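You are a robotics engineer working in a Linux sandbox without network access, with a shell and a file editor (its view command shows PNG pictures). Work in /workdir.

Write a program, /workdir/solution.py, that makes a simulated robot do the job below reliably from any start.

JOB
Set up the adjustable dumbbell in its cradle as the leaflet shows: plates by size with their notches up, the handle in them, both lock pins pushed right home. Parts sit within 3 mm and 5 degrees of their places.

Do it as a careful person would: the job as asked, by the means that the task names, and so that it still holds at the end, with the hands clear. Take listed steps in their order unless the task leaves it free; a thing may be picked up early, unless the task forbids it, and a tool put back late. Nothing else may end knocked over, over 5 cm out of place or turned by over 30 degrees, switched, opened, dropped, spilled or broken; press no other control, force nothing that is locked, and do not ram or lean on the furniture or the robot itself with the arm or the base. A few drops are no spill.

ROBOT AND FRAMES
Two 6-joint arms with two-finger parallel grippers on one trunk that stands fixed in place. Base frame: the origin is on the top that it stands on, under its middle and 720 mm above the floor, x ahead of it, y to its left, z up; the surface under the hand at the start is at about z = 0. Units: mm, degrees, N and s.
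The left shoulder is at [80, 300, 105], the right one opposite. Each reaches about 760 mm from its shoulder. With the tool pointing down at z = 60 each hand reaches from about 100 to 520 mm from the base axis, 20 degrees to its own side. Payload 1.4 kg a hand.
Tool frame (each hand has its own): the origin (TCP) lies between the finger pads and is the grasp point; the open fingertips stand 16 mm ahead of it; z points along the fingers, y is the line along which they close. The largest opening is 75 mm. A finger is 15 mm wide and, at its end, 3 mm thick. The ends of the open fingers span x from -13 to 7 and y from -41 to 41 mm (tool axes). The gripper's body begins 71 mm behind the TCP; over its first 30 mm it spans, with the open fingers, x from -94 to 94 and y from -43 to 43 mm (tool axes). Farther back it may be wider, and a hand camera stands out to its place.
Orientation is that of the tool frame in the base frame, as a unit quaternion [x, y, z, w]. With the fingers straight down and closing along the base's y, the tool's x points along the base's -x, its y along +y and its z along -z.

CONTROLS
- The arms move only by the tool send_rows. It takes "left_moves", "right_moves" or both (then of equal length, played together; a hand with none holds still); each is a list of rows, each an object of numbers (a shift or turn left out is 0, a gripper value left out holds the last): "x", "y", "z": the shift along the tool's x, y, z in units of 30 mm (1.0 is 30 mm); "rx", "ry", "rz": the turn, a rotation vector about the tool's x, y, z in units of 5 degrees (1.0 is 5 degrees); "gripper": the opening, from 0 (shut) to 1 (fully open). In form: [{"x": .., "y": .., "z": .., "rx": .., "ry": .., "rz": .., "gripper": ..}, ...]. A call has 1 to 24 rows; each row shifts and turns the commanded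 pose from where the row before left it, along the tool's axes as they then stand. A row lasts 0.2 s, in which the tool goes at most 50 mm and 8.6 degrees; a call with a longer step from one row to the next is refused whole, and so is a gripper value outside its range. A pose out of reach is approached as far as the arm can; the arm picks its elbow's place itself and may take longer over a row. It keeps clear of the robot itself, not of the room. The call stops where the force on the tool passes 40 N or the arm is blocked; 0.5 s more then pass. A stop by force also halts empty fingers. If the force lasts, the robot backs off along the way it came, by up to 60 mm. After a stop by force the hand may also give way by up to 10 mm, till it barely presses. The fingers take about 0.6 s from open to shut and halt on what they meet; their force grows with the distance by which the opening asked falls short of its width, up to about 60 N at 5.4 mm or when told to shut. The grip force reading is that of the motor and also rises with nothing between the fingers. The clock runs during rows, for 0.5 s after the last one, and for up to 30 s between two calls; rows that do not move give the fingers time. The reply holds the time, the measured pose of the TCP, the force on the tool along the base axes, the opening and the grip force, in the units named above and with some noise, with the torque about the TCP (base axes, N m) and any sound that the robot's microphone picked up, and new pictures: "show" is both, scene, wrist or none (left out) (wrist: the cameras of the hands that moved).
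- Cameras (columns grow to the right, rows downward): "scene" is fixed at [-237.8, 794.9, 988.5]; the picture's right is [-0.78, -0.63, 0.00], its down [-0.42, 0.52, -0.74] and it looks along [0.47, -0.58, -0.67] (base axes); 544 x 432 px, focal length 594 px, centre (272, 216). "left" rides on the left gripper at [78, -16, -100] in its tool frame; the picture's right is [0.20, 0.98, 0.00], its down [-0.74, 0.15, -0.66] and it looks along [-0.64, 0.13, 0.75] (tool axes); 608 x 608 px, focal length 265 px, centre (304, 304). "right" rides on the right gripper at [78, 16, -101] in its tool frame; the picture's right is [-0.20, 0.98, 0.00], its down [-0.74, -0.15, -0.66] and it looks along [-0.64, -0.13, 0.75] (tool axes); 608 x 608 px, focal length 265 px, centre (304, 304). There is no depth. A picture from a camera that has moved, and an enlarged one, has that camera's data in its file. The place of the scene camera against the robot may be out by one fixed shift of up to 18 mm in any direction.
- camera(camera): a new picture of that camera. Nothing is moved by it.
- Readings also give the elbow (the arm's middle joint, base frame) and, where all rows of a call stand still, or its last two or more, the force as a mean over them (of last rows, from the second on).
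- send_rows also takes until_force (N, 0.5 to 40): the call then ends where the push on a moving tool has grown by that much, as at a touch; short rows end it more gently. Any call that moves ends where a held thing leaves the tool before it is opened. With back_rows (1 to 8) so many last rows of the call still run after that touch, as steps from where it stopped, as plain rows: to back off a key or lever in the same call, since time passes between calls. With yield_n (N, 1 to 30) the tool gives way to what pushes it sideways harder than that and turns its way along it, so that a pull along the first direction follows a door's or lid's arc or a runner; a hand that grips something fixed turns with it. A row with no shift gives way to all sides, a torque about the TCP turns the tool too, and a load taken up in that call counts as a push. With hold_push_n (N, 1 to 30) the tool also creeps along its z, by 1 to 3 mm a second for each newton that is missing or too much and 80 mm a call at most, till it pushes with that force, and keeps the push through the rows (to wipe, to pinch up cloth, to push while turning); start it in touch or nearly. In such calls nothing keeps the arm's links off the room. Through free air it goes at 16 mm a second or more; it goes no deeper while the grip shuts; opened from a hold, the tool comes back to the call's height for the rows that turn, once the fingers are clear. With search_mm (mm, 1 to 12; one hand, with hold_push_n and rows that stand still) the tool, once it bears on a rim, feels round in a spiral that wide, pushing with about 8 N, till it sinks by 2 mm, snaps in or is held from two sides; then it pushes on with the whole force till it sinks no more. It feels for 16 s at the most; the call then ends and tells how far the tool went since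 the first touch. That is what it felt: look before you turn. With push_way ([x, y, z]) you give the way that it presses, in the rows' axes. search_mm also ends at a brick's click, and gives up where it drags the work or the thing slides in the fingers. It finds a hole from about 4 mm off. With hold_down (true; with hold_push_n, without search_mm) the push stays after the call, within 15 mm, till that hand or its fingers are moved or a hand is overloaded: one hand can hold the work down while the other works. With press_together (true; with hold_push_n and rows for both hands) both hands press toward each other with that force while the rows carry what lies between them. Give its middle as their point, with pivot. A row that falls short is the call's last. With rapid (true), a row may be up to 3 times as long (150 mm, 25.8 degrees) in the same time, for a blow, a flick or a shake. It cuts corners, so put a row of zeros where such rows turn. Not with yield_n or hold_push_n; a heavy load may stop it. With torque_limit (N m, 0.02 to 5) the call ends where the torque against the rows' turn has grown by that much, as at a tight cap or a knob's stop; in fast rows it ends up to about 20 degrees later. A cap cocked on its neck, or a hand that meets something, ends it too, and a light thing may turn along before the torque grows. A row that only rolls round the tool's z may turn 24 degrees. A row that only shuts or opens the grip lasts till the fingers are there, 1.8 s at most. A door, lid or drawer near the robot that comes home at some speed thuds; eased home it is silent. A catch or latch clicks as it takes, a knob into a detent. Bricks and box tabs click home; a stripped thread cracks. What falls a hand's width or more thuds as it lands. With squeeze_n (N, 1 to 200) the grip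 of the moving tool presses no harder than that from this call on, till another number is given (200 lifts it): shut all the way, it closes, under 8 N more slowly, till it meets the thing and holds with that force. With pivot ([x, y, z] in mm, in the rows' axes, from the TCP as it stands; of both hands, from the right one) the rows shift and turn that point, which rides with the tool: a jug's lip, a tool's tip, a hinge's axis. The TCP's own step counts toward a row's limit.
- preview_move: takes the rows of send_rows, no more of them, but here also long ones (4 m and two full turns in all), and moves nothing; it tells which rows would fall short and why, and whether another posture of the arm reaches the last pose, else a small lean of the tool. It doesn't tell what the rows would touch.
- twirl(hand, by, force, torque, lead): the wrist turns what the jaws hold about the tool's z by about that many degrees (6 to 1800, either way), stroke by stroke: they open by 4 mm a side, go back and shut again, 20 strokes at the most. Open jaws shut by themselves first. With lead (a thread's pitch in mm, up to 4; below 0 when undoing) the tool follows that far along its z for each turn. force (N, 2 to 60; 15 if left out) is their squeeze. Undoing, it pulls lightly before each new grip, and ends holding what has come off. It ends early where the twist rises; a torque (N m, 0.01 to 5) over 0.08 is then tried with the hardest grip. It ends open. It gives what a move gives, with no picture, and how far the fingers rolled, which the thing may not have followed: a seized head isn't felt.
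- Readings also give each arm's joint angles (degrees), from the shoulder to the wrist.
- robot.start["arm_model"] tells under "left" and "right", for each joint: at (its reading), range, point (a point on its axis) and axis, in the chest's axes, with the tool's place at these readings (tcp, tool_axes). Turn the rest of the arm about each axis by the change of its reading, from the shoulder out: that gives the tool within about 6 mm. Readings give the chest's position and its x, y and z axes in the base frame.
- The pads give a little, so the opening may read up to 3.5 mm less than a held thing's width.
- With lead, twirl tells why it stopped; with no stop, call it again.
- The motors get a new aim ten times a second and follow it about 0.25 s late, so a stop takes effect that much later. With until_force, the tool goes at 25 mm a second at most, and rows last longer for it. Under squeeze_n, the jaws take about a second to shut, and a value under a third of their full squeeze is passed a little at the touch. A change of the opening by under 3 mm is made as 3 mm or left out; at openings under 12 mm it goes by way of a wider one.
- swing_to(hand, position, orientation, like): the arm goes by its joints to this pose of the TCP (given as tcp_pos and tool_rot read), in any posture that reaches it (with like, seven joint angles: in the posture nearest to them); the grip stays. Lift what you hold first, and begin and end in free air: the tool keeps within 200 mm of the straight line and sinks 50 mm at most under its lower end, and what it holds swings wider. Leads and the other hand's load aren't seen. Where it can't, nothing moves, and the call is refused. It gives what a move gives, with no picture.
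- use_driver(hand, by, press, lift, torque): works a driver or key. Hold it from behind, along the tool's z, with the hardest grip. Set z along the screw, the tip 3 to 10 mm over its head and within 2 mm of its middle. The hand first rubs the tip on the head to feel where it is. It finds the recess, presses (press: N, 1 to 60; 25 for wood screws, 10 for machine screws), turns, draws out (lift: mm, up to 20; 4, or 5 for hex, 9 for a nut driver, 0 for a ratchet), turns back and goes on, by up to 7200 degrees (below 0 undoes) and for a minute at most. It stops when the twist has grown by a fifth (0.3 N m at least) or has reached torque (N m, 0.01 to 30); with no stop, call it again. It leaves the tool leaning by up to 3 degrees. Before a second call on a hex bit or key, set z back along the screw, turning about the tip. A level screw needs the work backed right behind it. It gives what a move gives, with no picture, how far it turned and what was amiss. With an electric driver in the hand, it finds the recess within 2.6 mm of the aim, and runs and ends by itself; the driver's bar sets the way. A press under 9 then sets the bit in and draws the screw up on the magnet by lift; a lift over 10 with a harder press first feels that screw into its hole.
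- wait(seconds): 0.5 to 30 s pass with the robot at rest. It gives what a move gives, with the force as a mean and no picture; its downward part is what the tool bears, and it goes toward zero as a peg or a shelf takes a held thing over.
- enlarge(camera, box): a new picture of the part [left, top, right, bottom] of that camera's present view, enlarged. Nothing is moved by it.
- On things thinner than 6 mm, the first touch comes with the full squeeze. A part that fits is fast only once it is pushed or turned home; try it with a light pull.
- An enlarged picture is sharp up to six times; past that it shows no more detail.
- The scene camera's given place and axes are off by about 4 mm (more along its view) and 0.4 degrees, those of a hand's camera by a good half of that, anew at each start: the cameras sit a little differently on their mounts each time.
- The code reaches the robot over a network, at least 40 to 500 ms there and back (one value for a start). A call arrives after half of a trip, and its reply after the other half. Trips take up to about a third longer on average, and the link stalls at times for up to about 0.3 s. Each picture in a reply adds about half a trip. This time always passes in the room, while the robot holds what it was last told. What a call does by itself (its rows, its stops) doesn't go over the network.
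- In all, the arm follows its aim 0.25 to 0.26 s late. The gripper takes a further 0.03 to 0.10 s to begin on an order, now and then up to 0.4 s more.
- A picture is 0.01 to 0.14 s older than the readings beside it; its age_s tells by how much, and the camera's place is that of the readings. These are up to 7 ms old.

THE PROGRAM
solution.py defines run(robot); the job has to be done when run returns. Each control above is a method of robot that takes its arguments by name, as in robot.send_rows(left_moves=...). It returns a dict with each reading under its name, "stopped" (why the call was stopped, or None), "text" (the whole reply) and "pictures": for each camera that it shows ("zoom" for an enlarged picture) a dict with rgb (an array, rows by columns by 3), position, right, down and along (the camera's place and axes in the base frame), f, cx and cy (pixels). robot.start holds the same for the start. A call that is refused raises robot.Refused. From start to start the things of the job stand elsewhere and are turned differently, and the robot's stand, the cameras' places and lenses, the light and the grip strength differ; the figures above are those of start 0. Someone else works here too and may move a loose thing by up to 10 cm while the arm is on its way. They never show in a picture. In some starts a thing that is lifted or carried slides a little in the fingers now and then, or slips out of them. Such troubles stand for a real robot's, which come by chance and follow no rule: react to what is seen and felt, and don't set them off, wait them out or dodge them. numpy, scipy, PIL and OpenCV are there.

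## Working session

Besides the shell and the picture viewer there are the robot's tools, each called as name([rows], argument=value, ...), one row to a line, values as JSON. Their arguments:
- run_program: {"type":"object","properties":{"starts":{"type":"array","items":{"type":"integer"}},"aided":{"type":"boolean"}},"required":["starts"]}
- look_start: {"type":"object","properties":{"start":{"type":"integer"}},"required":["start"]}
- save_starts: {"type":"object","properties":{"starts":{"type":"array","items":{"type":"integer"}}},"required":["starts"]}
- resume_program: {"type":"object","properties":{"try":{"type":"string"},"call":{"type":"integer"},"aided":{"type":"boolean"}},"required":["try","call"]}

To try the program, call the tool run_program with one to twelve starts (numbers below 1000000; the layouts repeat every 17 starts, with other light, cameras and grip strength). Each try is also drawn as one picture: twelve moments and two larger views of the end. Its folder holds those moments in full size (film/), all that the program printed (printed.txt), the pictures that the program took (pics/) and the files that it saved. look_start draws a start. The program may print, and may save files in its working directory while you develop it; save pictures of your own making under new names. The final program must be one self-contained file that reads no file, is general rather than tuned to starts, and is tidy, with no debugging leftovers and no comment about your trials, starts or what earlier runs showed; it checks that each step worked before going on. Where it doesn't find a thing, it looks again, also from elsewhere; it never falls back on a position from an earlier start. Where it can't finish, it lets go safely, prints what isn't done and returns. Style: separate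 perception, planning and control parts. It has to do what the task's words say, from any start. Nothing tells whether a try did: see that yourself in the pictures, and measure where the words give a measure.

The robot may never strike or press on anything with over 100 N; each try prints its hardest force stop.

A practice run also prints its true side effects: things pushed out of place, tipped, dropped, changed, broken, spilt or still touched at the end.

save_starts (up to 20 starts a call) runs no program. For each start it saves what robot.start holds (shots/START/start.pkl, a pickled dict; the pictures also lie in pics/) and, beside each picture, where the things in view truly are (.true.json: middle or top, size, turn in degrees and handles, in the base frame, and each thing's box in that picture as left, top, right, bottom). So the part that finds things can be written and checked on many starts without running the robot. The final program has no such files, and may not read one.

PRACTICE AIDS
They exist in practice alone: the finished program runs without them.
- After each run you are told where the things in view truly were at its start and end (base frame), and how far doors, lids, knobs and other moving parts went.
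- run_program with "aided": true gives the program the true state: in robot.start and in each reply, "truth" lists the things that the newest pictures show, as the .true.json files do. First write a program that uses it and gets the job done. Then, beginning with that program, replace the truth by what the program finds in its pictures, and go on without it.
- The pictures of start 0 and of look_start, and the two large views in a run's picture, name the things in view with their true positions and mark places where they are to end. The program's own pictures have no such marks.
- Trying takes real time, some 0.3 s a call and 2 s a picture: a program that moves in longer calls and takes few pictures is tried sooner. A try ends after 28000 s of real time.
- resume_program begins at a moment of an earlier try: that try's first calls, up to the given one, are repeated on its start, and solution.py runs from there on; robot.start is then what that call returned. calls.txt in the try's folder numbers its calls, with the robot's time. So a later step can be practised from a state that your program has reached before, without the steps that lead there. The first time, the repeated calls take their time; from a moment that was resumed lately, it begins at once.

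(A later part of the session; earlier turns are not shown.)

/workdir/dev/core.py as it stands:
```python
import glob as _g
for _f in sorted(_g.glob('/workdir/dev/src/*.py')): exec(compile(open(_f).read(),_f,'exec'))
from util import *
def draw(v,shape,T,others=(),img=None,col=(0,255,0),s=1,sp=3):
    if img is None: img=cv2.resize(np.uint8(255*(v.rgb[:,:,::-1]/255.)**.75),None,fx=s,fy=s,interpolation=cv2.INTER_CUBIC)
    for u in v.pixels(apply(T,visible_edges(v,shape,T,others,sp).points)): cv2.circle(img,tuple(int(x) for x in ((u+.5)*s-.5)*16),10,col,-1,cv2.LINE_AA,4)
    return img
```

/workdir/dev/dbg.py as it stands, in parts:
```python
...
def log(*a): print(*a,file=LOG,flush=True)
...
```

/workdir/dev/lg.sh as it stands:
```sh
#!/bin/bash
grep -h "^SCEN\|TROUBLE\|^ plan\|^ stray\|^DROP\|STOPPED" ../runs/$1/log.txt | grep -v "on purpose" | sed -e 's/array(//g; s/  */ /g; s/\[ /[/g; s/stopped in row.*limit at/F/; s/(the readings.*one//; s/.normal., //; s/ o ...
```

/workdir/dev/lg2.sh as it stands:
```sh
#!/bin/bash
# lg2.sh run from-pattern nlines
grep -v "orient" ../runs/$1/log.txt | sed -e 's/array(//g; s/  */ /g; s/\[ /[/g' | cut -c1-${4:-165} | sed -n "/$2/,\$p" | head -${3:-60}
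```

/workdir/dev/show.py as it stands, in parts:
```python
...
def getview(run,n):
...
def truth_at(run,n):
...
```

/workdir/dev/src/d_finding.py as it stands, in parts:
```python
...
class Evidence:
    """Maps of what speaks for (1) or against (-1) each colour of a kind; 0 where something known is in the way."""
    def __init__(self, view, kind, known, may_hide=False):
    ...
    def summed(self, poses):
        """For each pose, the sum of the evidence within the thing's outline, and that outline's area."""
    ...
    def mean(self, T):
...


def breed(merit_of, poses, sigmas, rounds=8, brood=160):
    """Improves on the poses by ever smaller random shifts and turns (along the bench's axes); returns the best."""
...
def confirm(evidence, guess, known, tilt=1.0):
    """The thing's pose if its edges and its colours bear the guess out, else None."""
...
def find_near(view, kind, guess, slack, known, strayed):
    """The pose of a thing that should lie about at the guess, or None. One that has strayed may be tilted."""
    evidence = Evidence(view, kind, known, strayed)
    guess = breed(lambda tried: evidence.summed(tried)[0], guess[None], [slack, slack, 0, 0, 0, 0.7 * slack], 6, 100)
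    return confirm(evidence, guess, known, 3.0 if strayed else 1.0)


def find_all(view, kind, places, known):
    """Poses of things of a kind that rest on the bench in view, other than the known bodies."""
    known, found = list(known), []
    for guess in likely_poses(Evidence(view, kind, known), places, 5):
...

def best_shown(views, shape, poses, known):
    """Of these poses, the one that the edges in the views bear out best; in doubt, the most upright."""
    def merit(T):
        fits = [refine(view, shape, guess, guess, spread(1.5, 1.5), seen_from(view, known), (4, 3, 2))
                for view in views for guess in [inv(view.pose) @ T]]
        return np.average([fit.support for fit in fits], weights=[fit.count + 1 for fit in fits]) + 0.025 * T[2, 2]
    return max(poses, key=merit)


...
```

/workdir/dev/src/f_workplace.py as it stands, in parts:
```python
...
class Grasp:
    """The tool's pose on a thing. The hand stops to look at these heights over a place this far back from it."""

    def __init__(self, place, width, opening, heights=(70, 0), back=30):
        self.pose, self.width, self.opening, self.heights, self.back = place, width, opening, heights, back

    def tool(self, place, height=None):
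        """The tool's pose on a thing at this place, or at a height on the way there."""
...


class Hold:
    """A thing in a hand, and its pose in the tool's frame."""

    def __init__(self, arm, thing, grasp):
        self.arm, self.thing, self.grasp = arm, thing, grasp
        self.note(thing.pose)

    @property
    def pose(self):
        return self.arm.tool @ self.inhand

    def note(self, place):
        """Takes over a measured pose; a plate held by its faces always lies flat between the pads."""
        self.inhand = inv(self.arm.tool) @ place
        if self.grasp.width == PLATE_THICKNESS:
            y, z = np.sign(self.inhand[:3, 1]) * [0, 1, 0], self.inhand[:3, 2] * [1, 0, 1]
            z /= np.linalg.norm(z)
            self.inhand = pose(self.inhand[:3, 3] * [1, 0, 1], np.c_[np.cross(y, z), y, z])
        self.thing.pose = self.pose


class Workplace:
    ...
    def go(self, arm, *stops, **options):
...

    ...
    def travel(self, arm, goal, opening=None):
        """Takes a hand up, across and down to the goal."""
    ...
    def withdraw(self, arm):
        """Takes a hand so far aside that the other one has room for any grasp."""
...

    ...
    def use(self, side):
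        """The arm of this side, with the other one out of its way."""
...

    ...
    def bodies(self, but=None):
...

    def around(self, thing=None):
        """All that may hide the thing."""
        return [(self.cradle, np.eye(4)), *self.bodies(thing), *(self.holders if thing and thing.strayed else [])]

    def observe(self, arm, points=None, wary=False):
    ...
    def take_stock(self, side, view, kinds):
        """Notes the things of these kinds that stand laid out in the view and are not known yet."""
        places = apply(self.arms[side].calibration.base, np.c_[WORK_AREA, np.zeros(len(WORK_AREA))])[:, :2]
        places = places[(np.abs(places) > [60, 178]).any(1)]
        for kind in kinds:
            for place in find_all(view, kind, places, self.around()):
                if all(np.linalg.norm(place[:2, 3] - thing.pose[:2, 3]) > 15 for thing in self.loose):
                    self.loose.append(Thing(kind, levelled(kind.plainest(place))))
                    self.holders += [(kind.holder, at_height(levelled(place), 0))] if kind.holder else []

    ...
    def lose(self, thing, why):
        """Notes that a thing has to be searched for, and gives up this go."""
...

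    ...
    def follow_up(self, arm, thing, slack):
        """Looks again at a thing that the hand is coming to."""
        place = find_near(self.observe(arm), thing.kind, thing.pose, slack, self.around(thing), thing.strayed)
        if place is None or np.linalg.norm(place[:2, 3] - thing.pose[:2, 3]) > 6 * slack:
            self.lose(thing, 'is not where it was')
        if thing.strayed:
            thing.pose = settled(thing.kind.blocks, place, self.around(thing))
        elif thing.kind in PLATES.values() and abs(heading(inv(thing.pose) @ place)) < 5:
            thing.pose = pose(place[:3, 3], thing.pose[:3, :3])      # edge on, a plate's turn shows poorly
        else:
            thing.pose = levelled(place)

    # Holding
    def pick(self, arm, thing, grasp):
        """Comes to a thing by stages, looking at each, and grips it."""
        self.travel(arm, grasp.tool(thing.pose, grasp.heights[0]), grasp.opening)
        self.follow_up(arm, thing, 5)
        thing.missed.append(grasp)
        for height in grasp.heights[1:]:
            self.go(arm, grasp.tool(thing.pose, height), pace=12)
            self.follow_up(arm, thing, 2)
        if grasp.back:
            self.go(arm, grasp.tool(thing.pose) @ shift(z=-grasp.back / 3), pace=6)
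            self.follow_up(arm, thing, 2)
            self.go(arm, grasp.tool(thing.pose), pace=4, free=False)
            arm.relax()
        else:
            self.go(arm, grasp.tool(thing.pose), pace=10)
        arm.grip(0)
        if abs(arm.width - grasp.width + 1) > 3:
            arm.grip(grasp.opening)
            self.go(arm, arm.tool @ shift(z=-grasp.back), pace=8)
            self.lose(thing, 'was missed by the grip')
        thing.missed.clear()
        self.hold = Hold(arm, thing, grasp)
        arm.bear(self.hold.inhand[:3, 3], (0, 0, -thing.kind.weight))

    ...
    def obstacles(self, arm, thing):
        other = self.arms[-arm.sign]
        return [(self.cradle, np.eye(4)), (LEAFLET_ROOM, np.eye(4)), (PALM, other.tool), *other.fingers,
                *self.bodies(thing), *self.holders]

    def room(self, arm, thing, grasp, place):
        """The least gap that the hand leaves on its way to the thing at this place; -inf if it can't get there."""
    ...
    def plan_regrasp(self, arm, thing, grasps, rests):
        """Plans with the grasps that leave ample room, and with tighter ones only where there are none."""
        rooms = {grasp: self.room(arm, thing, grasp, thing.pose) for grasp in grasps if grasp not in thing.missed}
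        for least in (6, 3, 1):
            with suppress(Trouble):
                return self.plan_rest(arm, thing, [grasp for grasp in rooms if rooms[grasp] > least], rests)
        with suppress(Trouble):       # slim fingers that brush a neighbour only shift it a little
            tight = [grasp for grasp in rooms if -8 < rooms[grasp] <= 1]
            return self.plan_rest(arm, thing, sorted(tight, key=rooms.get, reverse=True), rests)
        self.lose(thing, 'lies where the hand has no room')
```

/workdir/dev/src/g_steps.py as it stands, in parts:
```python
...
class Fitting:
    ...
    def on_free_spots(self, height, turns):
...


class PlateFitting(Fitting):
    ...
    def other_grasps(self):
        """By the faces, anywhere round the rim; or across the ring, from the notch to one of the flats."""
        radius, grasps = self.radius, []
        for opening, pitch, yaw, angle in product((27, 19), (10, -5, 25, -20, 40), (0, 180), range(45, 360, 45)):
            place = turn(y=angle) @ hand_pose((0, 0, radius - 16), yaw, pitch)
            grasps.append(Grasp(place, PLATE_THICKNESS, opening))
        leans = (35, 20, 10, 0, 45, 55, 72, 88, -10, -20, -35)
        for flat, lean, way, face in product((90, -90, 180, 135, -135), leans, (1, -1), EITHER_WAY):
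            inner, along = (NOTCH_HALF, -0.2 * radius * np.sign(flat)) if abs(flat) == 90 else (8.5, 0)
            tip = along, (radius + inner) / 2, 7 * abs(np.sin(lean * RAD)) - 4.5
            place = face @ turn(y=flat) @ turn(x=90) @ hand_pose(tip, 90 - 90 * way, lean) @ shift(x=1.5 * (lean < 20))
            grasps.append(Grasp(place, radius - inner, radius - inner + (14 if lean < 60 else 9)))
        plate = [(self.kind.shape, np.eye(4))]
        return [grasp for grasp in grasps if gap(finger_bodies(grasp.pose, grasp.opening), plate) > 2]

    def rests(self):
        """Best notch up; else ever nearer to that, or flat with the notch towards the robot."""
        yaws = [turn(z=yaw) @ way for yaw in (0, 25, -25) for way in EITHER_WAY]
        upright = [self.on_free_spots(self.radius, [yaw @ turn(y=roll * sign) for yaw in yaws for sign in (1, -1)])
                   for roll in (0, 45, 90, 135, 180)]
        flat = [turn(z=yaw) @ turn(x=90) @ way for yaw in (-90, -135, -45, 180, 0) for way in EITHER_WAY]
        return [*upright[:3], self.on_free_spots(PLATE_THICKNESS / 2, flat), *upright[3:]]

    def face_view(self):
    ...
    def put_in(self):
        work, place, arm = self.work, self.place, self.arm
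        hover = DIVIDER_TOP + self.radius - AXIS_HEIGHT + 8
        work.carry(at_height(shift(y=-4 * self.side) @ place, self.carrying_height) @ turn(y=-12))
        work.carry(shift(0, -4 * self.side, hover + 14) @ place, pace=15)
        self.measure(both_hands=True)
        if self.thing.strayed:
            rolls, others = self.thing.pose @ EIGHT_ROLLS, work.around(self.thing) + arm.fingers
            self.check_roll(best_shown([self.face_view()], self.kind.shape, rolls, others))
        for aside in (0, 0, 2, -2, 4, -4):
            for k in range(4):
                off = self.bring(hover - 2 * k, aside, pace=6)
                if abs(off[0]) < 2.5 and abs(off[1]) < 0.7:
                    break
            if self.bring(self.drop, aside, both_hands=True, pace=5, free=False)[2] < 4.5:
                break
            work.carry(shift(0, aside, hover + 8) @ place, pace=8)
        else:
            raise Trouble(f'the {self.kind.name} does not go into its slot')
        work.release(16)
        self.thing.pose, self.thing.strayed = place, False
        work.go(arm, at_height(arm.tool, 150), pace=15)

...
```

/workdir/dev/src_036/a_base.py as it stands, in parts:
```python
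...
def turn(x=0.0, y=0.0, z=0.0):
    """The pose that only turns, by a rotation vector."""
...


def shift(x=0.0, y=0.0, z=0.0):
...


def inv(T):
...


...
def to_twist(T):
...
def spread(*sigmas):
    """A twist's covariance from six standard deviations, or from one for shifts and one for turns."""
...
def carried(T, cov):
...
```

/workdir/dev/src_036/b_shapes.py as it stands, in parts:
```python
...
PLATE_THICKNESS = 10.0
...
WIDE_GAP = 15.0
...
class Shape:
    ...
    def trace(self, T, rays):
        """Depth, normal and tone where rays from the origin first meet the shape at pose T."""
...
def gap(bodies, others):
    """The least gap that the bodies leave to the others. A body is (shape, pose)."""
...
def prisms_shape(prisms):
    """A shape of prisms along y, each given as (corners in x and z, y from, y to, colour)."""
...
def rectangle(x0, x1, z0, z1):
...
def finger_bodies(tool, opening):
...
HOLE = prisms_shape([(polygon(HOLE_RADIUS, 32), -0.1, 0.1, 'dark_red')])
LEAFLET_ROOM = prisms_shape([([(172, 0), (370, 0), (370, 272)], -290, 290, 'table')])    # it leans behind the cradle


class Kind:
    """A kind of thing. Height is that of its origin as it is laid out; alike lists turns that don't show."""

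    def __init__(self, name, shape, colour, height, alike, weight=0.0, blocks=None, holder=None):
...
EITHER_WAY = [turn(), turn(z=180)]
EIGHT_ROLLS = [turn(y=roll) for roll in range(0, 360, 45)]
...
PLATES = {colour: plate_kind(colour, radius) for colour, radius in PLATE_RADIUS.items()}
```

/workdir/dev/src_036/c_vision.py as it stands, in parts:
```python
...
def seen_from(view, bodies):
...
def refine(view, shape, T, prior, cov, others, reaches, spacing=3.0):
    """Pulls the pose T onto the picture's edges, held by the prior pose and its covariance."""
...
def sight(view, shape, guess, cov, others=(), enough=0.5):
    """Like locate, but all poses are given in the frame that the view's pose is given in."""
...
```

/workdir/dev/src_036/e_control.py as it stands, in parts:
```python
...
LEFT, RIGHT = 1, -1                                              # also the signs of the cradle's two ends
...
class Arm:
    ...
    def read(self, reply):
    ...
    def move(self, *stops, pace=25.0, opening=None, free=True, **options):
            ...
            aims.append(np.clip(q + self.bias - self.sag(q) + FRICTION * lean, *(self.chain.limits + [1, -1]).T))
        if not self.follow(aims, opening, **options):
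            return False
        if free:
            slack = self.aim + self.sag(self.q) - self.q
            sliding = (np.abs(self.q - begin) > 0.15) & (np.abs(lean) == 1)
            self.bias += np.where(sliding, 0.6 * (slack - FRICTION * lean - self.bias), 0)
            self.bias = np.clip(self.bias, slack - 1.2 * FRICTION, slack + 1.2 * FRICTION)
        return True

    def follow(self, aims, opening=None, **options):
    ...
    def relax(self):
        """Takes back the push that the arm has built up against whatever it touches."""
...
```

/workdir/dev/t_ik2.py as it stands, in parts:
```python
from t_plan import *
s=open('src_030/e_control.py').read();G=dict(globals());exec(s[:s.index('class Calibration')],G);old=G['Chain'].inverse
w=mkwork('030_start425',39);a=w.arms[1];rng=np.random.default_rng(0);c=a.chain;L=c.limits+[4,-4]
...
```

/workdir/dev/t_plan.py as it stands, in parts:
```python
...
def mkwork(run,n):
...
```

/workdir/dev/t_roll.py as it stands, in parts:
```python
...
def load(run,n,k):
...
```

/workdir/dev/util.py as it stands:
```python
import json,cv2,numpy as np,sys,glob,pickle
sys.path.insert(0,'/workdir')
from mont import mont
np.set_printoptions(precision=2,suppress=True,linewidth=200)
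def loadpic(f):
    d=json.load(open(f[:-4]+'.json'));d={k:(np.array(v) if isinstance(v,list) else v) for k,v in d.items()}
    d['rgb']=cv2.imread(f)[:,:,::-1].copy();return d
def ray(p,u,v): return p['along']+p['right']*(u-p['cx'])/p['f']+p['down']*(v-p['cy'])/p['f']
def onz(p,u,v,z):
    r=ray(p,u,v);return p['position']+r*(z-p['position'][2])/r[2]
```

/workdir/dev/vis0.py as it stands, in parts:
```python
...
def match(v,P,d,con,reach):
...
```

View /tmp/a.png

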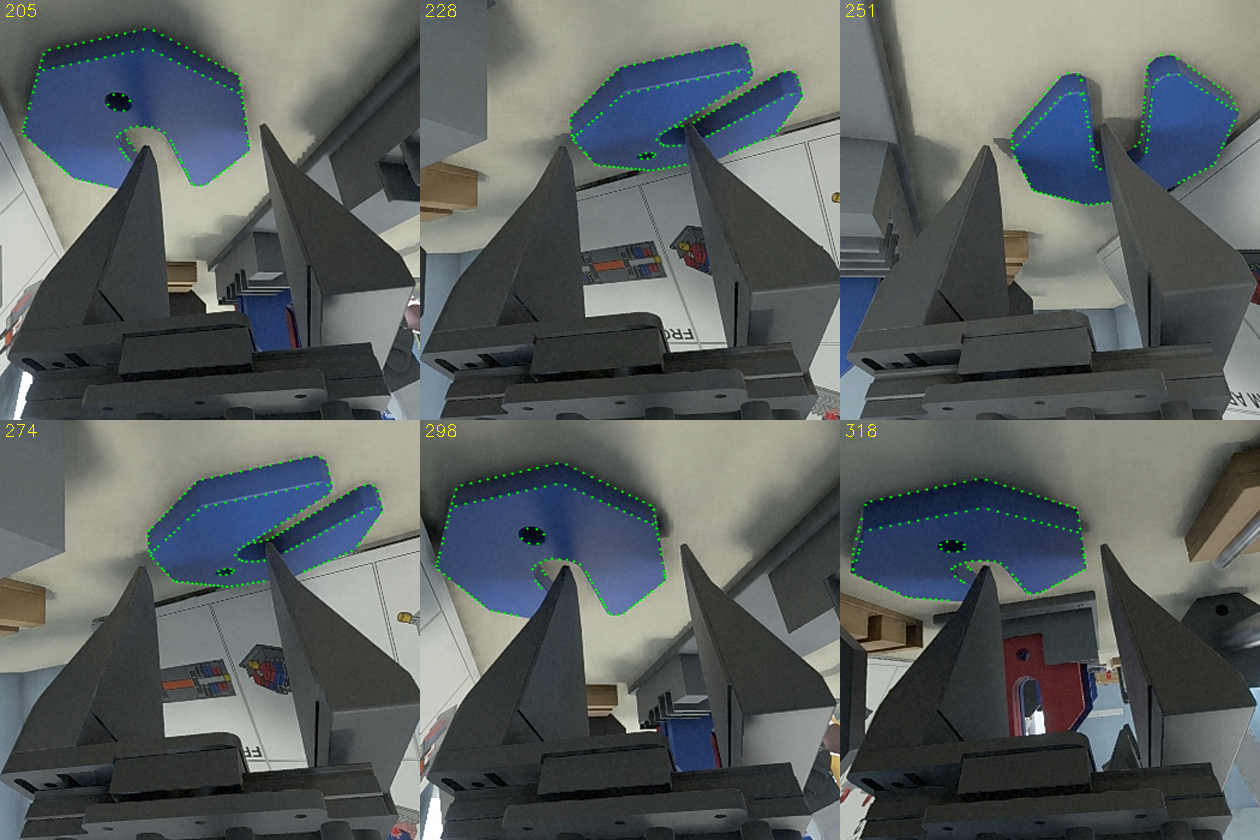

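```bash
cd /workdir/dev; ./lg.sh 044_start526 200 300 | tail -n +45 | grep -v "None" | cut -c1-170 | head -40; echo; ./lg.sh 044_start528 220 300 | tail -n +21 | grep -v "None" | head -12
```

```text
TROUBLE 445 the right arm did not get there (F 41 N )
 go 465 r [-24. -98. 148.] err [-16.5 32.4 -10.3 7.4 5.9 6.5] F [-0.5 1.1 0.2] w 9.6 STOPPED stopped in row 9 (right hand): the arm was blocked; the commanded pose is now
TROUBLE 466 the right arm did not get there (stopped in row 9 (right hand): the arm was blocked; the commanded pose is now the measured one)
 go 478 r [-20. -98. 144.] err [19.3 -15.1 59.2 4.2 -11. -7.6] F [0. -2.2 3.7] w 9.8 STOPPED F 41 N  q [53. -26. 135. 8. 148. 31.]
TROUBLE 479 the right arm did not get there (F 41 N )
TROUBLE 504 the black plate is not where it was
 stray 527 black plate 5 ([245.4, -230.2, 55.3, 23.5, 69.8, -4.2]), [0.27, 0.92, 0.27]), 'up', [0.9 , -0.34, 0.28]), 'true-est [-246.4 132.2 6.7] y-90.0 t0')
 plan 2 grasp [-40. 0. -32. 0. 65. 0.] 10.0 tool [202. -226. 83. 26. 134. 11.] rest [-10. -265. 52. 0. 90. 0.]
TROUBLE 530 the black plate is not where it was
TROUBLE 576 the black plate is not where it was
TROUBLE 624 the black plate is not where it was
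 stray 647 black plate 5 ([268.8, -230.7, 52.5, 0.9, -45. , -21.9]), [0.33, 0.93, 0.15]), 'up', [-0.69, 0.13, 0.71]), 'true-est [-269.8 132.7 9.5] y-90.0 t0')
TROUBLE 648 the black plate lies where the hand has no room
TROUBLE 694 the black plate is not where it was
 stray 729 black plate 5 ([-1.3, -86.3, 61.8, -0.5, -132.7, 2.7]), [-0.01, 1. , -0.04]), 'up', [-0.73, -0.03, -0.68]), 'true-est [1.3 2.3 0.2] y-90.0 t45')
 plan 2 grasp [39. 0. -35. 0. -55. 0.] 10.0 tool [-2. -84. 114. -1. 172. -3.] rest [-20. -330. 52. -113. -25. -113.]
TROUBLE 732 the black plate is not where it was
TROUBLE 780 the black plate was missed by the grip
 stray 795 black plate 5 ([286.1, -237.9, 58.1, 1.3, -45.7, -22.5]), [0.33, 0.93, 0.17]), 'up', [-0.7 , 0.13, 0.7 ]), 'true-est [-287.1 139.9 3.9] y-90.0 t0')
TROUBLE 796 the black plate lies where the hand has no room
 go 845 r [-274. -251. 145.] err [41.9 38.5 36.8 17.6 -13.3 51.2] F [0.2 -1.1 -0.3] w 27.4 STOPPED out of reach q [5. -58. 122. 87. 68. -1.]
TROUBLE 845 the right arm did not get there (out of reach)
 go 846 r [-274. -251. 145.] err [34.1 34.8 33.4 15.3 -17.1 50. ] F [0.4 0.4 1.1] w 27.4 STOPPED out of reach q [6. -64. 123. 87. 69. 1.]
TROUBLE 846 the right arm did not get there (out of reach)
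 go 847 r [-274. -251. 145.] err [11.9 11.2 14.9 16.5 -29.6 56.1] F [0. -0.5 1.4] w 27.4 STOPPED out of reach q [45. -85. 129. 84. 92. 27.]
TROUBLE 847 the right arm did not get there (out of reach)
 go 848 r [-29. -181. 236.] err [-160.6 -39.4 -51.3 12.2 20.4 -17.6] F [-0.3 -1.5 5.2] w 74.4 STOPPED out of reach q [101. -79. 130. 81. 137. 46.]
TROUBLE 848 the right arm did not get there (out of reach)
 go 849 r [-29. -181. 236.] err [-160.8 -39.3 -51.3 12.3 20.3 -17.7] F [-0.5 -1.6 4.9] w 74.4 STOPPED out of reach q [100. -79. 130. 81. 137. 45.]
TROUBLE 849 the right arm did not get there (out of reach)
 go 850 r [-29. -181. 236.] err [-160.8 -39.3 -51.3 12.3 20.3 -17.7] F [-1. -1.6 6.4] w 74.4 STOPPED out of reach q [100. -79. 130. 81. 137. 45.]
TROUBLE 850 the right arm did not get there (out of reach)
 go 851 r [-29. -181. 236.] err [-160.8 -39.3 -51.3 12.3 20.3 -17.7] F [-1.7 -1.4 7. ] w 74.4 STOPPED out of reach q [100. -79. 130. 81. 137. 45.]
TROUBLE 851 the right arm did not get there (out of reach)
 go 852 r [-29. -181. 236.] err [-160.7 -39.3 -51.3 12.3 20.3 -17.7] F [-0.8 -1.8 5.5] w 74.4 STOPPED out of reach q [100. -79. 130. 81. 137. 45.]
TROUBLE 852 the right arm did not get there (out of reach)
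 go 853 r [-29. -181. 236.] err [-160.7 -39.3 -51.3 12.3 20.3 -17.7] F [-1.2 -0.9 5.8] w 74.4 STOPPED out of reach q [100. -79. 130. 81. 137. 45.]
TROUBLE 853 the right arm did not get there (out of reach)
 go 854 r [-29. -181. 236.] err [-160.7 -39.3 -51.3 12.3 20.3 -17.7] F [-0.9 -2. 5.6] w 74.4 STOPPED out of reach q [100. -79. 130. 81. 137. 45.]
TROUBLE 854 the right arm did not get there (out of reach)

 stray 504 black plate 3 ([-15.5, 261.7, 52. , -0. , 0. , 1.8]), [-0.03, 1. , -0. ]), 'up', [0., 0., 1.]), 'true-est [-1.5 -0.7 -0. ] y-88.0 t0')
 go 561 r [81. -367. 235.] err [9.1 -4.2 -7. -1.1 -4.9 -0.1] F [-1.3 -0.2 -0.8] w 0.0 STOPPED stopped in row 7 (right hand): the held thing left the tool; the commanded pose is now the measured one q [-15. 14. 65. 72. 85
TROUBLE 562 the black plate slipped out of the fingers
 stray 572 black plate 3 ([4. , -440.6, 5. , -62.8, -78.5, 78.5]), [-0., 0., -1.]), 'up', [-0.98, -0.22, 0. ]), 'true-est [1. 1.6 -0. ] y-151.0 t90')
 plan 23 grasp [32. -13. 20. -94. -94. -49.] 40.0 tool [-22. -414. 18. -16. 144. 5.] rest [-10. -265. 52. 0. 0. 0.]
DROP 627 [-76. 12. 168. -0. 0. 4.]
 stray 657 handle 5 ([-275.5, -5.9, 40. , -0. , 0. , -18.2]), [0.31, 0.95, -0. ]), 'up', [0., 0., 1.]), 'true-est [0.5 0.9 -0. ] y-108.0 t90')
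 go 659 r [-276. -6. 143.] err [5.7 -2.8 25. 0. 0.8 -0.7] F [-0.6 -1.1 -1.7] w 59.9 STOPPED out of reach q [97. 9. 84. 81. 107. 22.]
TROUBLE 659 the right arm did not get there (out of reach)
 go 661 r [-276. -6. 143.] err [0.5 1.6 24.2 -0.3 -0.1 -0.2] F [0. -0.4 -0.1] w 59.9 STOPPED out of reach q [98. 10. 83. 82. 108. 23.]
TROUBLE 661 the right arm did not get there (out of reach)
 go 663 r [-276. -6. 143.] err [0.5 1.7 24.3 -0.2 -0.2 -0.2] F [0.8 -1.2 -1.6] w 59.9 STOPPED out of reach q [98. 10. 83. 82. 108. 23.]
```

```bash
cd /workdir/dev; ./lg2.sh 044_start526 "stray 428" 75 190 | grep -v "found\|^left\|^time" | cut -c1-190; ./lg2.sh 044_start526 "stray 393" 8 190
```

```text
 stray 428 black plate 5 None
 go 429 r [84. -372. 143.] err [0.9 1.1 -0.6 0.1 -0. 0.2] F [0.7 -0.1 2.2] w 27.2 
 sight 430 black 0.42 152 [109.3 -367.7 56. -0.6 0.1 -0.8] true-est [-4.3 -2.3 1. ] y-90.0 t0
 go 431 r [85. -367. 131.] err [-0.2 -0. -2.4 -0.1 0.2 0.1] F [1.4 -1. 2.1] w 27.2 
 sight 432 black 0.40 154 [109.1 -368.2 56.4 -0.1 0.2 -2. ] true-est [-4.1 -1.8 0.6] y-90.0 t0
 go 433 r [85. -368. 111.] err [-1.1 -1.4 -0.6 0. 0.1 0.1] F [1.5 -0.3 0.6] w 27.2 
 grip 434 0 9.6 
 go 435 r [84. -369. 233.] err [0.2 1.7 2.2 -0.3 -0.3 -0.4] F [2.3 -0.8 -2.9] w 9.6 
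 go 436 r [-36. -94. 226.] err [-0.5 2.5 -6. -0.1 1.4 0.1] F [1.5 -1.2 -5. ] w 9.6 
 go 437 r [-26. -94. 174.] err [7.3 -1.7 42.2 3.3 -7.5 -0.2] F [-5.5 -2.8 14.7] w 9.8 
 go 438 l [-29. 181. 236.] err [0.9 -1.6 -2.8 0.1 0.5 -0.1] F [0.1 0.5 0.8] w 75.0 
 sight 440 black 0.50 174 [4.8 -92.7 166.4 3.3 -1.2 -0.1] true-est [0.2 -1.3 -0.4] y-90.0 t2
 sight 441 black 0.35 106 [4.8 -94.2 166.3 3. -1.1 -0.2] true-est [0.2 0.2 -0.3] y-90.0 t2
 go 442 r [-21. -98. 156.] err [34.7 8.4 50.7 4.6 -14.2 -1.8] F [-6.2 -4.3 25.2] w 10.0 
 sight 443 black 0.29 97 [49.6 -89.7 171.5 5.1 -15.2 -2.4] true-est [-16.6 1.7 -5.5] y-92.0 t8
 go 444 r [-21. -98. 154.] err [43. 2.6 68.9 4.8 -17.5 -2.9] F [-0.9 0. 4. ] w 9.8 STOPPED stopped in row 15 (right hand): the force on the tool passed its limit at 41 N (the readings are fr
 grip 445 0 9.8 
TROUBLE 445 the right arm did not get there (stopped in row 15 (right hand): the force on the tool passed its limit at 41 N (the readings are from after the stop); the commanded pose is now 
== seat a black plate in slot 2 of the right end call 445 t 1219.8 real 1311
 go 446 r [36. -92. 229.] err [2.8 4. -6.4 0.3 -1.4 1. ] F [1.3 -0.3 3.5] w 9.8 
 go 447 r [-31. -94. 224.] err [4.8 3.2 5.7 0.8 1. -0.8] F [2.8 1.1 1.9] w 9.8 
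 go 448 r [-21. -94. 170.] err [-1.6 -2.4 50.7 3.2 -8.7 1.5] F [-7.7 -2.5 28.8] w 9.8 
 sight 449 black 0.71 146 [-13.4 -93.2 169.3 2.9 13.8 2.1] true-est [-0.6 2.2 0.7] y-88.0 t14
 sight 450 black 0.22 121 [-13.5 -90.4 169.4 3. 13.9 2.3] true-est [-0.5 0.4 0.6] y-88.0 t14
 go 451 r [-23. -98. 153.] err [-12.8 19.2 -9.4 5. 3.2 1.1] F [-3. 0.8 15. ] w 9.8 
 sight 452 black 0.32 118 [-19.2 -73.7 89.6 4.6 4.2 1.4] true-est [-2.8 0.7 1.4] y-89.0 t10
 go 453 r [-23. -98. 151.] err [-7.5 18.5 -13.3 3.6 3.3 1.2] F [-3.8 4.6 7.9] w 9.8 
 sight 454 black 0.27 121 [-11.7 -73.1 88.7 3.8 3.3 1.3] true-est [-4.3 0.1 1.3] y-89.0 t11
 go 455 r [-23. -98. 149.] err [-6.8 18. -12.6 3.5 3.3 1.5] F [-3.8 10. 4.5] w 9.8 
 sight 456 black 0.27 124 [-9.8 -76.6 88.5 4. 3.4 1.6] true-est [-5.2 3.6 0.5] y-89.0 t12
 go 457 r [-23. -98. 147.] err [-6.1 17.9 -10.5 4. 2.4 2.2] F [-3.3 15.3 1.4] w 10.0 
 sight 458 black 0.25 125 [-8.5 -76.7 89. 4.3 2.5 2.2] true-est [-5.5 3.7 0. ] y-88.0 t12
 go 459 r [-23. -98. 118.] err [3.5 19.9 14.5 4.6 -2.5 2.4] F [-3. 13.6 7.1] w 9.8 
 sight 460 black 0.45 148 [-5.2 -73.5 86. 4.3 12.3 3. ] true-est [-0.8 0.5 1. ] y-88.0 t14
 sight 461 black 0.29 115 [-5.1 -73. 86. 4.5 12.3 2.8] true-est [0.1 0. 1. ] y-88.0 t14
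 go 462 r [-24. -98. 158.] err [-9.2 17.9 -15.7 3.1 4.6 2. ] F [4.4 19.3 -6.2] w 10.0 
 go 463 r [-24. -98. 150.] err [-9.9 15.9 -7.8 3.6 3.9 2.2] F [2.3 24.5 -9.5] w 10.0 
 sight 464 black 0.28 118 [-13.1 -74.5 97.8 3.7 4. 2.4] true-est [0.1 0.5 -0.8] y-87.0 t6
 go 465 r [-24. -98. 148.] err [-16.5 32.4 -10.3 7.4 5.9 6.5] F [-0.5 1.1 0.2] w 9.6 STOPPED stopped in row 9 (right hand): the arm was blocked; the commanded pose is now the measured one q 
 grip 466 0 9.8 
TROUBLE 466 the right arm did not get there (stopped in row 9 (right hand): the arm was blocked; the commanded pose is now the measured one)
== seat a black plate in slot 2 of the right end call 466 t 1275.3 real 1412
 go 467 r [-46. -59. 223.] err [-4.1 -0.5 -28.5 -5.7 3.6 -0.5] F [-0.5 -0.2 -6.6] w 9.8 
 go 468 r [-33. -94. 217.] err [-1.7 -12.9 1. -5.2 0.2 -0.8] F [-0.7 0.6 -5. ] w 9.8 
 go 469 r [-24. -94. 164.] err [12.5 -13.6 39.9 1.8 -8.7 -5.4] F [-3.5 -1.7 6.5] w 9.8 
 sight 470 black 0.38 174 [13.7 -108.1 162.7 1.8 -8. -5.4] true-est [1.3 -10.9 -2.7] y-96.0 t8
 sight 471 black 0.36 117 [13.6 -108. 162.7 1.8 -7.9 -5.4] true-est [1.4 -11. -2.7] y-96.0 t8
 go 472 r [-20. -98. 150.] err [14.5 -10.8 48.8 3.3 -8.3 -5.1] F [-7.2 -4.5 16.6] w 9.8 
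 sight 473 black 0.29 117 [19.9 -108. 158.5 3.3 -8.2 -5.2] true-est [1.1 -13. 1.5] y-97.0 t8
 go 474 r [-20. -98. 148.] err [13.7 -8.3 46.2 3.6 -8.3 -4.5] F [-10.9 -6.9 27.8] w 10.0 
 sight 475 black 0.29 117 [19.5 -105.2 153.8 3.6 -8. -4.7] true-est [2.5 -15.8 5.2] y-97.0 t7
 go 476 r [-20. -98. 146.] err [14.8 -6.2 45.4 4.8 -8.3 -4.6] F [-11.3 -8.6 35.7] w 10.4 
 sight 477 black 0.24 116 [20. -102.7 151.1 4.8 -8.1 -4.6] true-est [3. -18.3 7.9] y-97.0 t6
 go 478 r [-20. -98. 144.] err [19.3 -15.1 59.2 4.2 -11. -7.6] F [0. -2.2 3.7] w 9.8 STOPPED stopped in row 5 (right hand): the force on the tool passed its limit at 41 N (the readings are f
 stray 393 black plate 5 ([-329.2, -3.3, 46.1, -28. , -32.3, 82.2]), 'normal', [-0.78, 0.08, -0.63]), 'up', [-0.63, -0.02, 0.78]), 'true-est [329.2 -80.7 15.9] y-90.0 t45')
 go 394 l [-94. 379. 175.] err [-0.8 1.1 0.1 0.2 -0.3 -0.5] F [0.7 0.1 0.1] w 75.0 
 plan 25 grasp [-36. 0. 38. 0. 140. 0.] 10.0 tool [-355. -40. 73. -95. 79. 2.] rest [-10. -265. 52. 0. 0. 0.]
 go 395 r [-370. -59. 160.] err [-1.7 -0.8 -2.4 -0.8 0.2 0.1] F [0.2 0. 0.4] w 27.6 
 sight 396 black 0.21 188 [-345.8 -0.9 48.1 -32.2 -24.9 61.3] true-est [344.8 84.9 13.9] y-90.0 t0
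TROUBLE 396 the black plate is not where it was
== seat a black plate in slot 2 of the right end call 396 t None real 1031
 go 397 r [-103. -270. 166.] err [-0.5 -2.2 -1.5 -0.9 0.4 0.5] F [-1.8 0.2 -0.6] w 75.0 
```

```bash
cd /workdir/dev; export OMP_NUM_THREADS=1; python3 -W ignore - <<'E'
from show import *
import json
a=cv2.imread('../start0/pics/000_scene.png');a=cv2.resize(a,None,fx=1.4,fy=1.4)
v=getview('044_start526',396);b=cv2.resize(np.uint8(255*(v.rgb[:,:,::-1]/255.)**.7),(604,604))
cv2.imwrite('/tmp/a.png',np.hstack([a[:604],b]))
E
```

```text
(no output)
```

View /tmp/a.png

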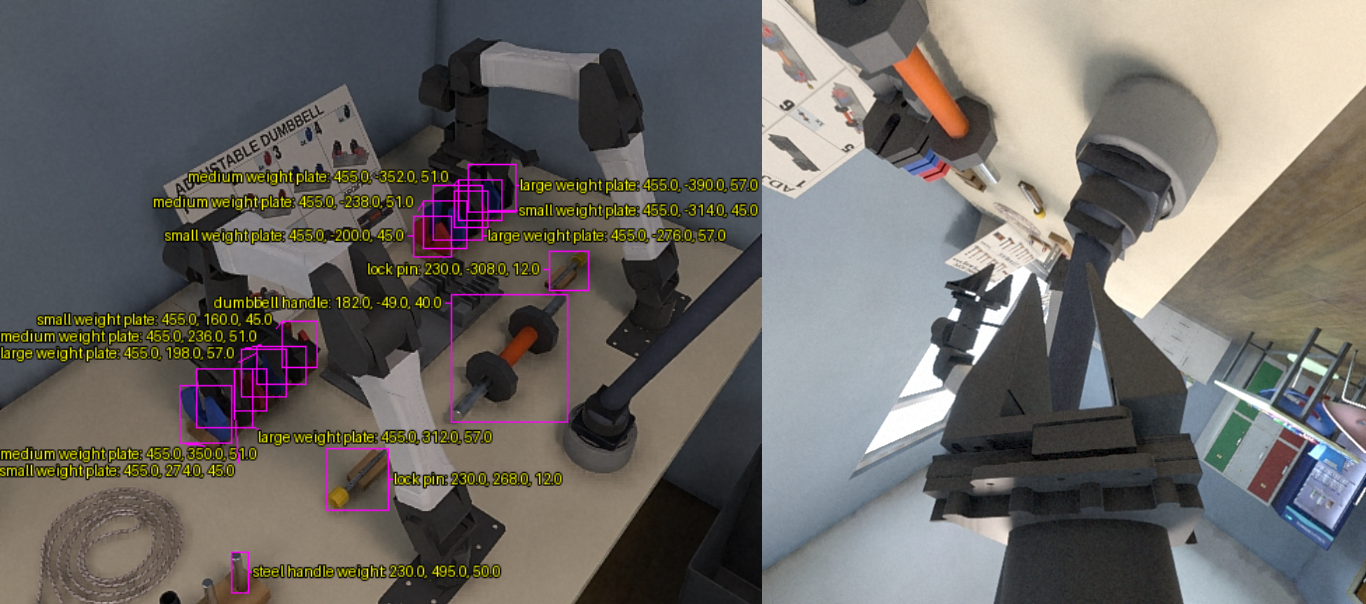

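```bash
cd /workdir/dev; export OMP_NUM_THREADS=1; cat core.py | head -20; cat > t_cr2.py <<'E'
from t_plan import *
for f in sorted(glob.glob('../runs/0[34]*/trace.pkl')):
    run=f.split('/')[2]
    try: V=pickle.load(open(f,'rb'))['views']
    except Exception: continue
    for a,b,c in zip(V,V[1:],V[2:]):
        if a[3] and b[3] and not c[3] and a[3][0][0] in PLATES and a[1]==c[1]!=b[1] and c[0]==a[0]+2 and b[3][0][1][2,3]>95:
            try:
                v=getview(run,c[0]);w=mkwork(run,c[0]);col=a[3][0][0];T=b[3][0][1];hv=getview(run,b[0])
            except Exception as e: print(run,e);continue
            known=[(w.cradle,np.eye(4))]+finger_bodies(hv.pose@inv(hv.mount),10)
            ms=[]
            for R in EIGHT_ROLLS:
                g=inv(v.pose)@T@R;ms.append(refine(v,PLATES[col].shape,g,g,spread(1.5,1.5),seen_from(v,known),(4,3,2)).support)
            try:
                t=min([x for x in truth_at(run,c[0]) if 'plate' in x['name']],key=lambda x:np.linalg.norm(np.subtract(x['centre'],[350,-70,0])-T[:3,3]*[1,1,1])+10*abs(x['centre'][2]-T[2,3]))['tilt']
            except Exception: t=None
            print(run,c[0],col,np.round(ms,2),'true',t,flush=True)
E
python3 -W ignore t_cr2.py
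```

```text
import glob as _g
for _f in sorted(_g.glob('/workdir/dev/src/*.py')): exec(compile(open(_f).read(),_f,'exec'))
from util import *
def draw(v,shape,T,others=(),img=None,col=(0,255,0),s=1,sp=3):
    if img is None: img=cv2.resize(np.uint8(255*(v.rgb[:,:,::-1]/255.)**.75),None,fx=s,fy=s,interpolation=cv2.INTER_CUBIC)
    for u in v.pixels(apply(T,visible_edges(v,shape,T,others,sp).points)): cv2.circle(img,tuple(int(x) for x in ((u+.5)*s-.5)*16),10,col,-1,cv2.LINE_AA,4)
    return img
030_start421 93 red [0.52 0.34 0.29 0.3  0.35 0.33 0.33 0.32] true 0
030_start421 160 red [0.49 0.36 0.37 0.29 0.41 0.32 0.33 0.3 ] true 1
030_start422 99 red [0.31 0.32 0.33 0.27 0.5  0.29 0.29 0.27] true 179
030_start423 164 red [0.46 0.35 0.34 0.29 0.31 0.3  0.35 0.3 ] true 1
030_start423 225 red [0.4  0.3  0.34 0.29 0.38 0.31 0.33 0.33] true 1
030_start424 112 red [0.43 0.26 0.26 0.25 0.33 0.3  0.27 0.26] true 0
030_start424 176 red [0.4  0.29 0.31 0.22 0.32 0.26 0.31 0.25] true 1
030_start425 75 red [0.38 0.46 0.4  0.39 0.41 0.33 0.37 0.29] true 45
030_start425 118 red [0.51 0.35 0.34 0.34 0.39 0.35 0.36 0.29] true 1
030_start427 162 red [0.5  0.32 0.3  0.3  0.31 0.33 0.31 0.28] true 1
030_start427 222 red [0.46 0.32 0.34 0.24 0.39 0.28 0.33 0.28] true 1
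030_start428 92 red [0.46 0.29 0.3  0.28 0.31 0.27 0.27 0.26] true 1
030_start428 155 red [0.37 0.24 0.26 0.24 0.37 0.29 0.3  0.25] true 0
038_start509 301 black [0.63 0.43 0.42 0.44 0.53 0.41 0.46 0.41] true 0
043_start524 51 red [0.47 0.29 0.29 0.3  0.33 0.3  0.28 0.26] true 3
044_start526 80 red [0.49 0.36 0.3  0.32 0.31 0.34 0.35 0.33] true 1
044_start527 531 blue [0.5  0.34 0.35 0.26 0.37 0.26 0.32 0.25] true 0
044_start527 719 black [0.63 0.39 0.41 0.44 0.51 0.4  0.46 0.38] true 1
044_start528 342 black [0.48 0.37 0.4  0.29 0.54 0.43 0.45 0.31] true 0
044_start528 429 black [0.5  0.44 0.45 0.47 0.69 0.5  0.49 0.39] true 180
044_start528 519 black [0.48 0.41 0.31 0.3  0.56 0.43 0.44 0.28] true 0
044_start528 608 black [0.67 0.49 0.5  0.53 0.6  0.49 0.5  0.47] true 0
```

```bash
cd /workdir/dev; python3 - <<'E'
import glob,re,numpy as np,collections
big=[]
n=0
for f in sorted(glob.glob('../runs/03[0-6]*/log.txt')):
    for l in open(f):
        m=re.match(r'\s+go (\d+) (\w) \[(.*?)\] err \[(.*?)\] F \[(.*?)\] w ([\d.]+)',l)
        if m and 'STOPPED' not in l:
            e=np.array(m[4].split(),float);n+=1
            if np.linalg.norm(e[:3])>11: big.append((round(np.linalg.norm(e[:3])),f.split('/')[2],m[1],m[2],re.sub(' +',' ',m[3]),re.sub(' +',' ',m[4]),m[6]))
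print(n,len(big),collections.Counter(min(b[0]//5*5,50) for b in big))
for b in sorted(big)[-32:]: print(*b)
E
```

```text
1473 74 Counter({10: 43, 15: 14, 20: 11, 25: 2, 35: 2, 45: 1, 30: 1})
14 035_start401 572 r  -26. -188. 180.  1.3 -4.5 12.8 1.2 -2.1 -2.  74.6
15 030_start425 70 l -24. 263. 208. -14.2 -5.1 -2.9 0.4 -0.2 -0.4 9.6
15 034_start401 658 r -132. -73. 166.  4.5 5.6 12.6 1.7 -2.7 -0.1 74.6
15 034_start401 875 r -132. -73. 166.  2.7 6.6 13.4 2.2 -3. 0.1 74.6
15 034_start401 962 r  -66. -118. 180.  2.6 4.1 13.9 1.5 -2.9 0.  74.6
16 030_start421 56 l -149. 176. 17. 11.9 -4.2 9.4 -0.8 -3.1 0.9 29.5
16 030_start425 113 l -21. 261. 207. -14.8 -3.9 -4.2 0.3 0.3 -0.7 9.6
16 034_start401 984 r -132. -73. 166.  3.5 6.9 14.5 1.8 -2.8 -0.2 74.6
17 030_start421 53 l -149. 177. 41. 13.4 -6.2 7.6 -2.2 -3.1 0.5 28.8
17 030_start425 181 l -29. 181. 236.  3.1 -9.5 13.8 2.8 -2.3 -1.  75.0
17 034_start401 690 r  -66. -118. 180.  4.6 5.9 14.8 1.7 -2.7 0.4 74.6
18 030_start425 130 l  81. 293. 145. -5.2 4.6 17.1 -0.3 -3.2 -0.2 26.6
18 030_start426 97 l -160. 164. 25.  4.4 3.2 17. 2.8 -3.1 -1.6 41.3
19 030_start425 77 l -32. 265. 128.  7.4 -1.4 17.6 -0.3 -2.3 0.  9.6
19 030_start426 104 l -160. 158. 160.  -4.9 -5.4 -18. -10.2 1.6 -5.  42.2
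20 030_start425 173 l 100. 228. 180. 19.5 -4.3 -2.7 -1. -4.5 -0.4 75.0
20 030_start426 99 l -156. 167. 17.  4.7 0.9 19.3 0.9 -3.3 -1.1 41.1
21 030_start421 49 l 151. 94. 163. 18.2 -7.3 -8.2 -1.6 -6.5 -4.9 28.8
21 030_start421 59 l -140. 187. 55. -16. 9.5 -9.1 2.7 3.8 -1.  41.8
21 030_start425 161 l 100. 229. 180. 20.7 -3.6 -4.4 -0.9 -4.5 -0.2 75.0
21 030_start425 167 l 100. 228. 180. 20.2 -4.9 -4.6 -0.8 -4.5 -0.2 75.0
21 030_start425 179 l 100. 229. 180. 20.2 -5.5 -3.7 -1. -4.3 -0.1 75.0
22 030_start425 143 l  99. 230. 180. 20.8 -4.6 -5.1 -0.9 -4.3 -0.  75.0
22 030_start425 149 l 100. 228. 180. 20.4 -4.9 -4.7 -1. -4.4 0.  75.0
23 030_start425 155 l 100. 228. 180. 22.1 -4.7 -3.2 -0.9 -4.7 -0.5 75.0
23 030_start426 76 l -160. 164. 25.  1.7 -5.3 22.3 -0.3 -2.7 -2.3 41.4
25 030_start423 107 l -133. 122. 48. -3.4 -6.9 24.2 -0.4 0.7 -1.8 41.8
29 034_start401 565 r  -0. -195. 45. -8.7 23.7 14.7 6.7 1.9 1.4 0.0
34 030_start426 45 l 149. 171. 133.  33.3 -8.4 1.9 -5.5 -3.6 -43.1 41.9
35 030_start425 52 l 178. 166. 232.  -2.1 -9.8 -33.9 3.4 -16.5 -0.9 9.6
36 030_start425 54 l -40. 265. 113.  7.1 -17.3 31.1 5.8 5. -4.4 9.6
45 030_start423 66 l -173. 157. 42.  2.6 -1.9 44.9 -0.7 -3.6 -1.8 41.0
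```

```bash
cd /workdir/dev; cp -r src src_044; python3 - <<'E'
import re
def sub(f,a,b):
    s=open('src/'+f).read();assert s.count(a)==1,(f,a,s.count(a));open('src/'+f,'w').write(s.replace(a,b))
sub('b_shapes.py',"""# it leans behind the cradle
""","""# it leans behind the cradle
ROBOT_STAND = prisms_shape([(rectangle(-42, 42, 0, 100), -42, 42, 'black'),      # in the base frame: the trunk
                            (rectangle(-18, 18, 100, 500), -18, 18, 'black'),
                            *[(rectangle(40, 120, 0, height), y - half, y + half, 'black')      # the arms' feet
                              for y in (-300, 300) for height, half in ((15, 100), (150, 40))]])
""")
sub('d_finding.py',"""    evidence = Evidence(view, kind, known, strayed)
    guess = breed(lambda tried: evidence.summed(tried)[0], guess[None], [slack, slack, 0, 0, 0, 0.7 * slack], 6, 100)
    return confirm(evidence, guess, known, 3.0 if strayed else 1.0)
""","""    evidence = Evidence(view, kind, known, strayed)
    bred = breed(lambda tried: evidence.summed(tried)[0], guess[None], [slack, slack, 0, 0, 0, 0.7 * slack], 6, 100)
    place = confirm(evidence, bred, known, 3.0 if strayed else 1.0)
    if place is None and strayed:        # black hardly stands out from the cradle, so the edges may speak alone
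        fit = sight(view, kind.shape, guess, carried(inv(guess), view.doubt) + spread(2, 2), known, enough=0.4)
        return fit.pose if fit.support > 0.4 and fit.count > 60 and evidence.mean(fit.pose) > -0.03 else None
    return place
""")
sub('d_finding.py',"""def best_shown(views, shape, poses, known):
    \"\"\"Of these poses, the one that the edges in the views bear out best; in doubt, the most upright.\"\"\"""",
"""def best_shown(views, shape, poses, known, doubt=0.025):
    \"\"\"Of these poses, the one that the edges in the views bear out best; in doubt, the most upright.\"\"\"""")
sub('d_finding.py',"for fit in fits]) + 0.025 * T[2, 2]","for fit in fits]) + doubt * T[2, 2]")
sub('g_steps.py',"self.kind.shape, rolls, others))","self.kind.shape, rolls, others, doubt=0.065))")
sub('f_workplace.py',"""    def __init__(self, place, width, opening, heights=(70, 0), back=30):
        self.pose, self.width, self.opening, self.heights, self.back = place, width, opening, heights, back
""","""    def __init__(self, place, width, opening, heights=(70, 0), back=30, shaky=False):
        self.pose, self.width, self.opening, self.heights, self.back = place, width, opening, heights, back
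        self.shaky = shaky               # a pad has little to bear on, so it is a last resort
""")
sub('f_workplace.py',"""        rooms = {grasp: self.room(arm, thing, grasp, thing.pose) for grasp in grasps if grasp not in thing.missed}
""","""        rooms = {grasp: min(self.room(arm, thing, grasp, thing.pose), 2 if grasp.shaky else WIDE_GAP)
                 for grasp in grasps if grasp not in thing.missed}
        rests = [[rest for rest in group if np.abs(to_twist(inv(rest) @ thing.pose)).max() > 20] for group in rests]
""")
sub('f_workplace.py',"""        self.lose(thing, 'lies where the hand has no room')""","""        thing.missed.clear()
        self.lose(thing, 'lies where the hand has no room')""")
sub('f_workplace.py',"""        self.travel(arm, grasp.tool(thing.pose, grasp.heights[0]), grasp.opening)
        self.follow_up(arm, thing, 5)
        thing.missed.append(grasp)
""","""        thing.missed.append(grasp)
        self.travel(arm, grasp.tool(thing.pose, grasp.heights[0]), grasp.opening)
        self.follow_up(arm, thing, 5)
""")
sub('f_workplace.py',"self.go(arm, grasp.tool(thing.pose), pace=4, free=False)","self.go(arm, shift(z=-1.5) @ grasp.tool(thing.pose), pace=4, free=False)")
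sub('f_workplace.py',"""    def around(self, thing=None):
        \"\"\"All that may hide the thing.\"\"\"
        return [(self.cradle, np.eye(4)), *self.bodies(thing), *(self.holders if thing and thing.strayed else [])]
""","""    @property
    def stand(self):
        return [(ROBOT_STAND, self.arms[LEFT].calibration.base)]

    def around(self, thing=None):
        \"\"\"All that may hide the thing.\"\"\"
        fixtures = self.holders + self.stand if thing and thing.strayed else []
        return [(self.cradle, np.eye(4)), *self.bodies(thing), *fixtures]
""")
sub('f_workplace.py',"""                if all(np.linalg.norm(place[:2, 3] - thing.pose[:2, 3]) > 15 for thing in self.loose):
""","""                new = all(np.linalg.norm(place[:2, 3] - thing.pose[:2, 3]) > 15 for thing in self.loose)
                if new and gap([(kind.shape, place)], self.stand) > -5:
""")
sub('f_workplace.py',"*self.bodies(thing), *self.holders]","*self.bodies(thing), *self.holders, *self.stand]")
sub('g_steps.py',"""        if thing.strayed:
            work.withdraw(work.arms[-self.side])
        arm = work.use(self.side)
        for _ in range(4):
            if not thing.strayed or thing.pose[2, 2] > 0.975 and work.room(arm, thing, self.grasp, thing.pose) > -2:
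                return work.pick(arm, thing, self.grasp)
""","""        if thing.strayed or thing.missed:
            thing.strayed = True
            work.withdraw(work.arms[-self.side])
        arm = work.use(self.side)
        for _ in range(4):
            handy = thing.pose[2, 2] > 0.975 and len(thing.missed) < 3
            if not thing.strayed or handy and work.room(arm, thing, self.grasp, thing.pose) > -2:
                return work.pick(arm, thing, self.grasp)
""")
sub('g_steps.py',"""            grasps.append(Grasp(place, radius - inner, radius - inner + (14 if lean < 60 else 9)))
""","""            grasps.append(Grasp(place, radius - inner, radius - inner + (14 if lean < 60 else 9), shaky=flat % 90 > 0))
""")
sub('g_steps.py',"""        flat = [turn(z=yaw) @ turn(x=90) @ way for yaw in (-90, -135, -45, 180, 0) for way in EITHER_WAY]
        return [*upright[:3], self.on_free_spots(PLATE_THICKNESS / 2, flat), *upright[3:]]
""","""        flat = [self.on_free_spots(PLATE_THICKNESS / 2, [turn(z=yaw) @ turn(x=90) @ way for way in EITHER_WAY])
                for yaw in (-90, -135, -45, 180, 0)]
        return upright[:3] + flat + upright[3:]
""")
sub('e_control.py',"""        if not self.follow(aims, opening, **options):
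            return False
        if free:
""","""        if not self.follow(aims, opening, **options):
            return False
        if free and np.linalg.norm((self.calibration.tool(q) - self.tool)[:3, 3]) > 30:
            self.stopped = 'something is in the way'
            self.relax()
            return False
        if free:
""")
E
grep -n "WIDE_GAP =" src/*.py; awk 'length>120' src/*.py; sed -n '/def relax/,/^$/p' src/e_control.py
```

```text
src/b_shapes.py:19:WIDE_GAP = 15.0
    def relax(self):
        """Takes back the push that the arm has built up against whatever it touches."""
        rest = self.q + self.bias - self.sag(self.q)
        self.follow([(self.aim + rest) / 2, rest, rest])
```

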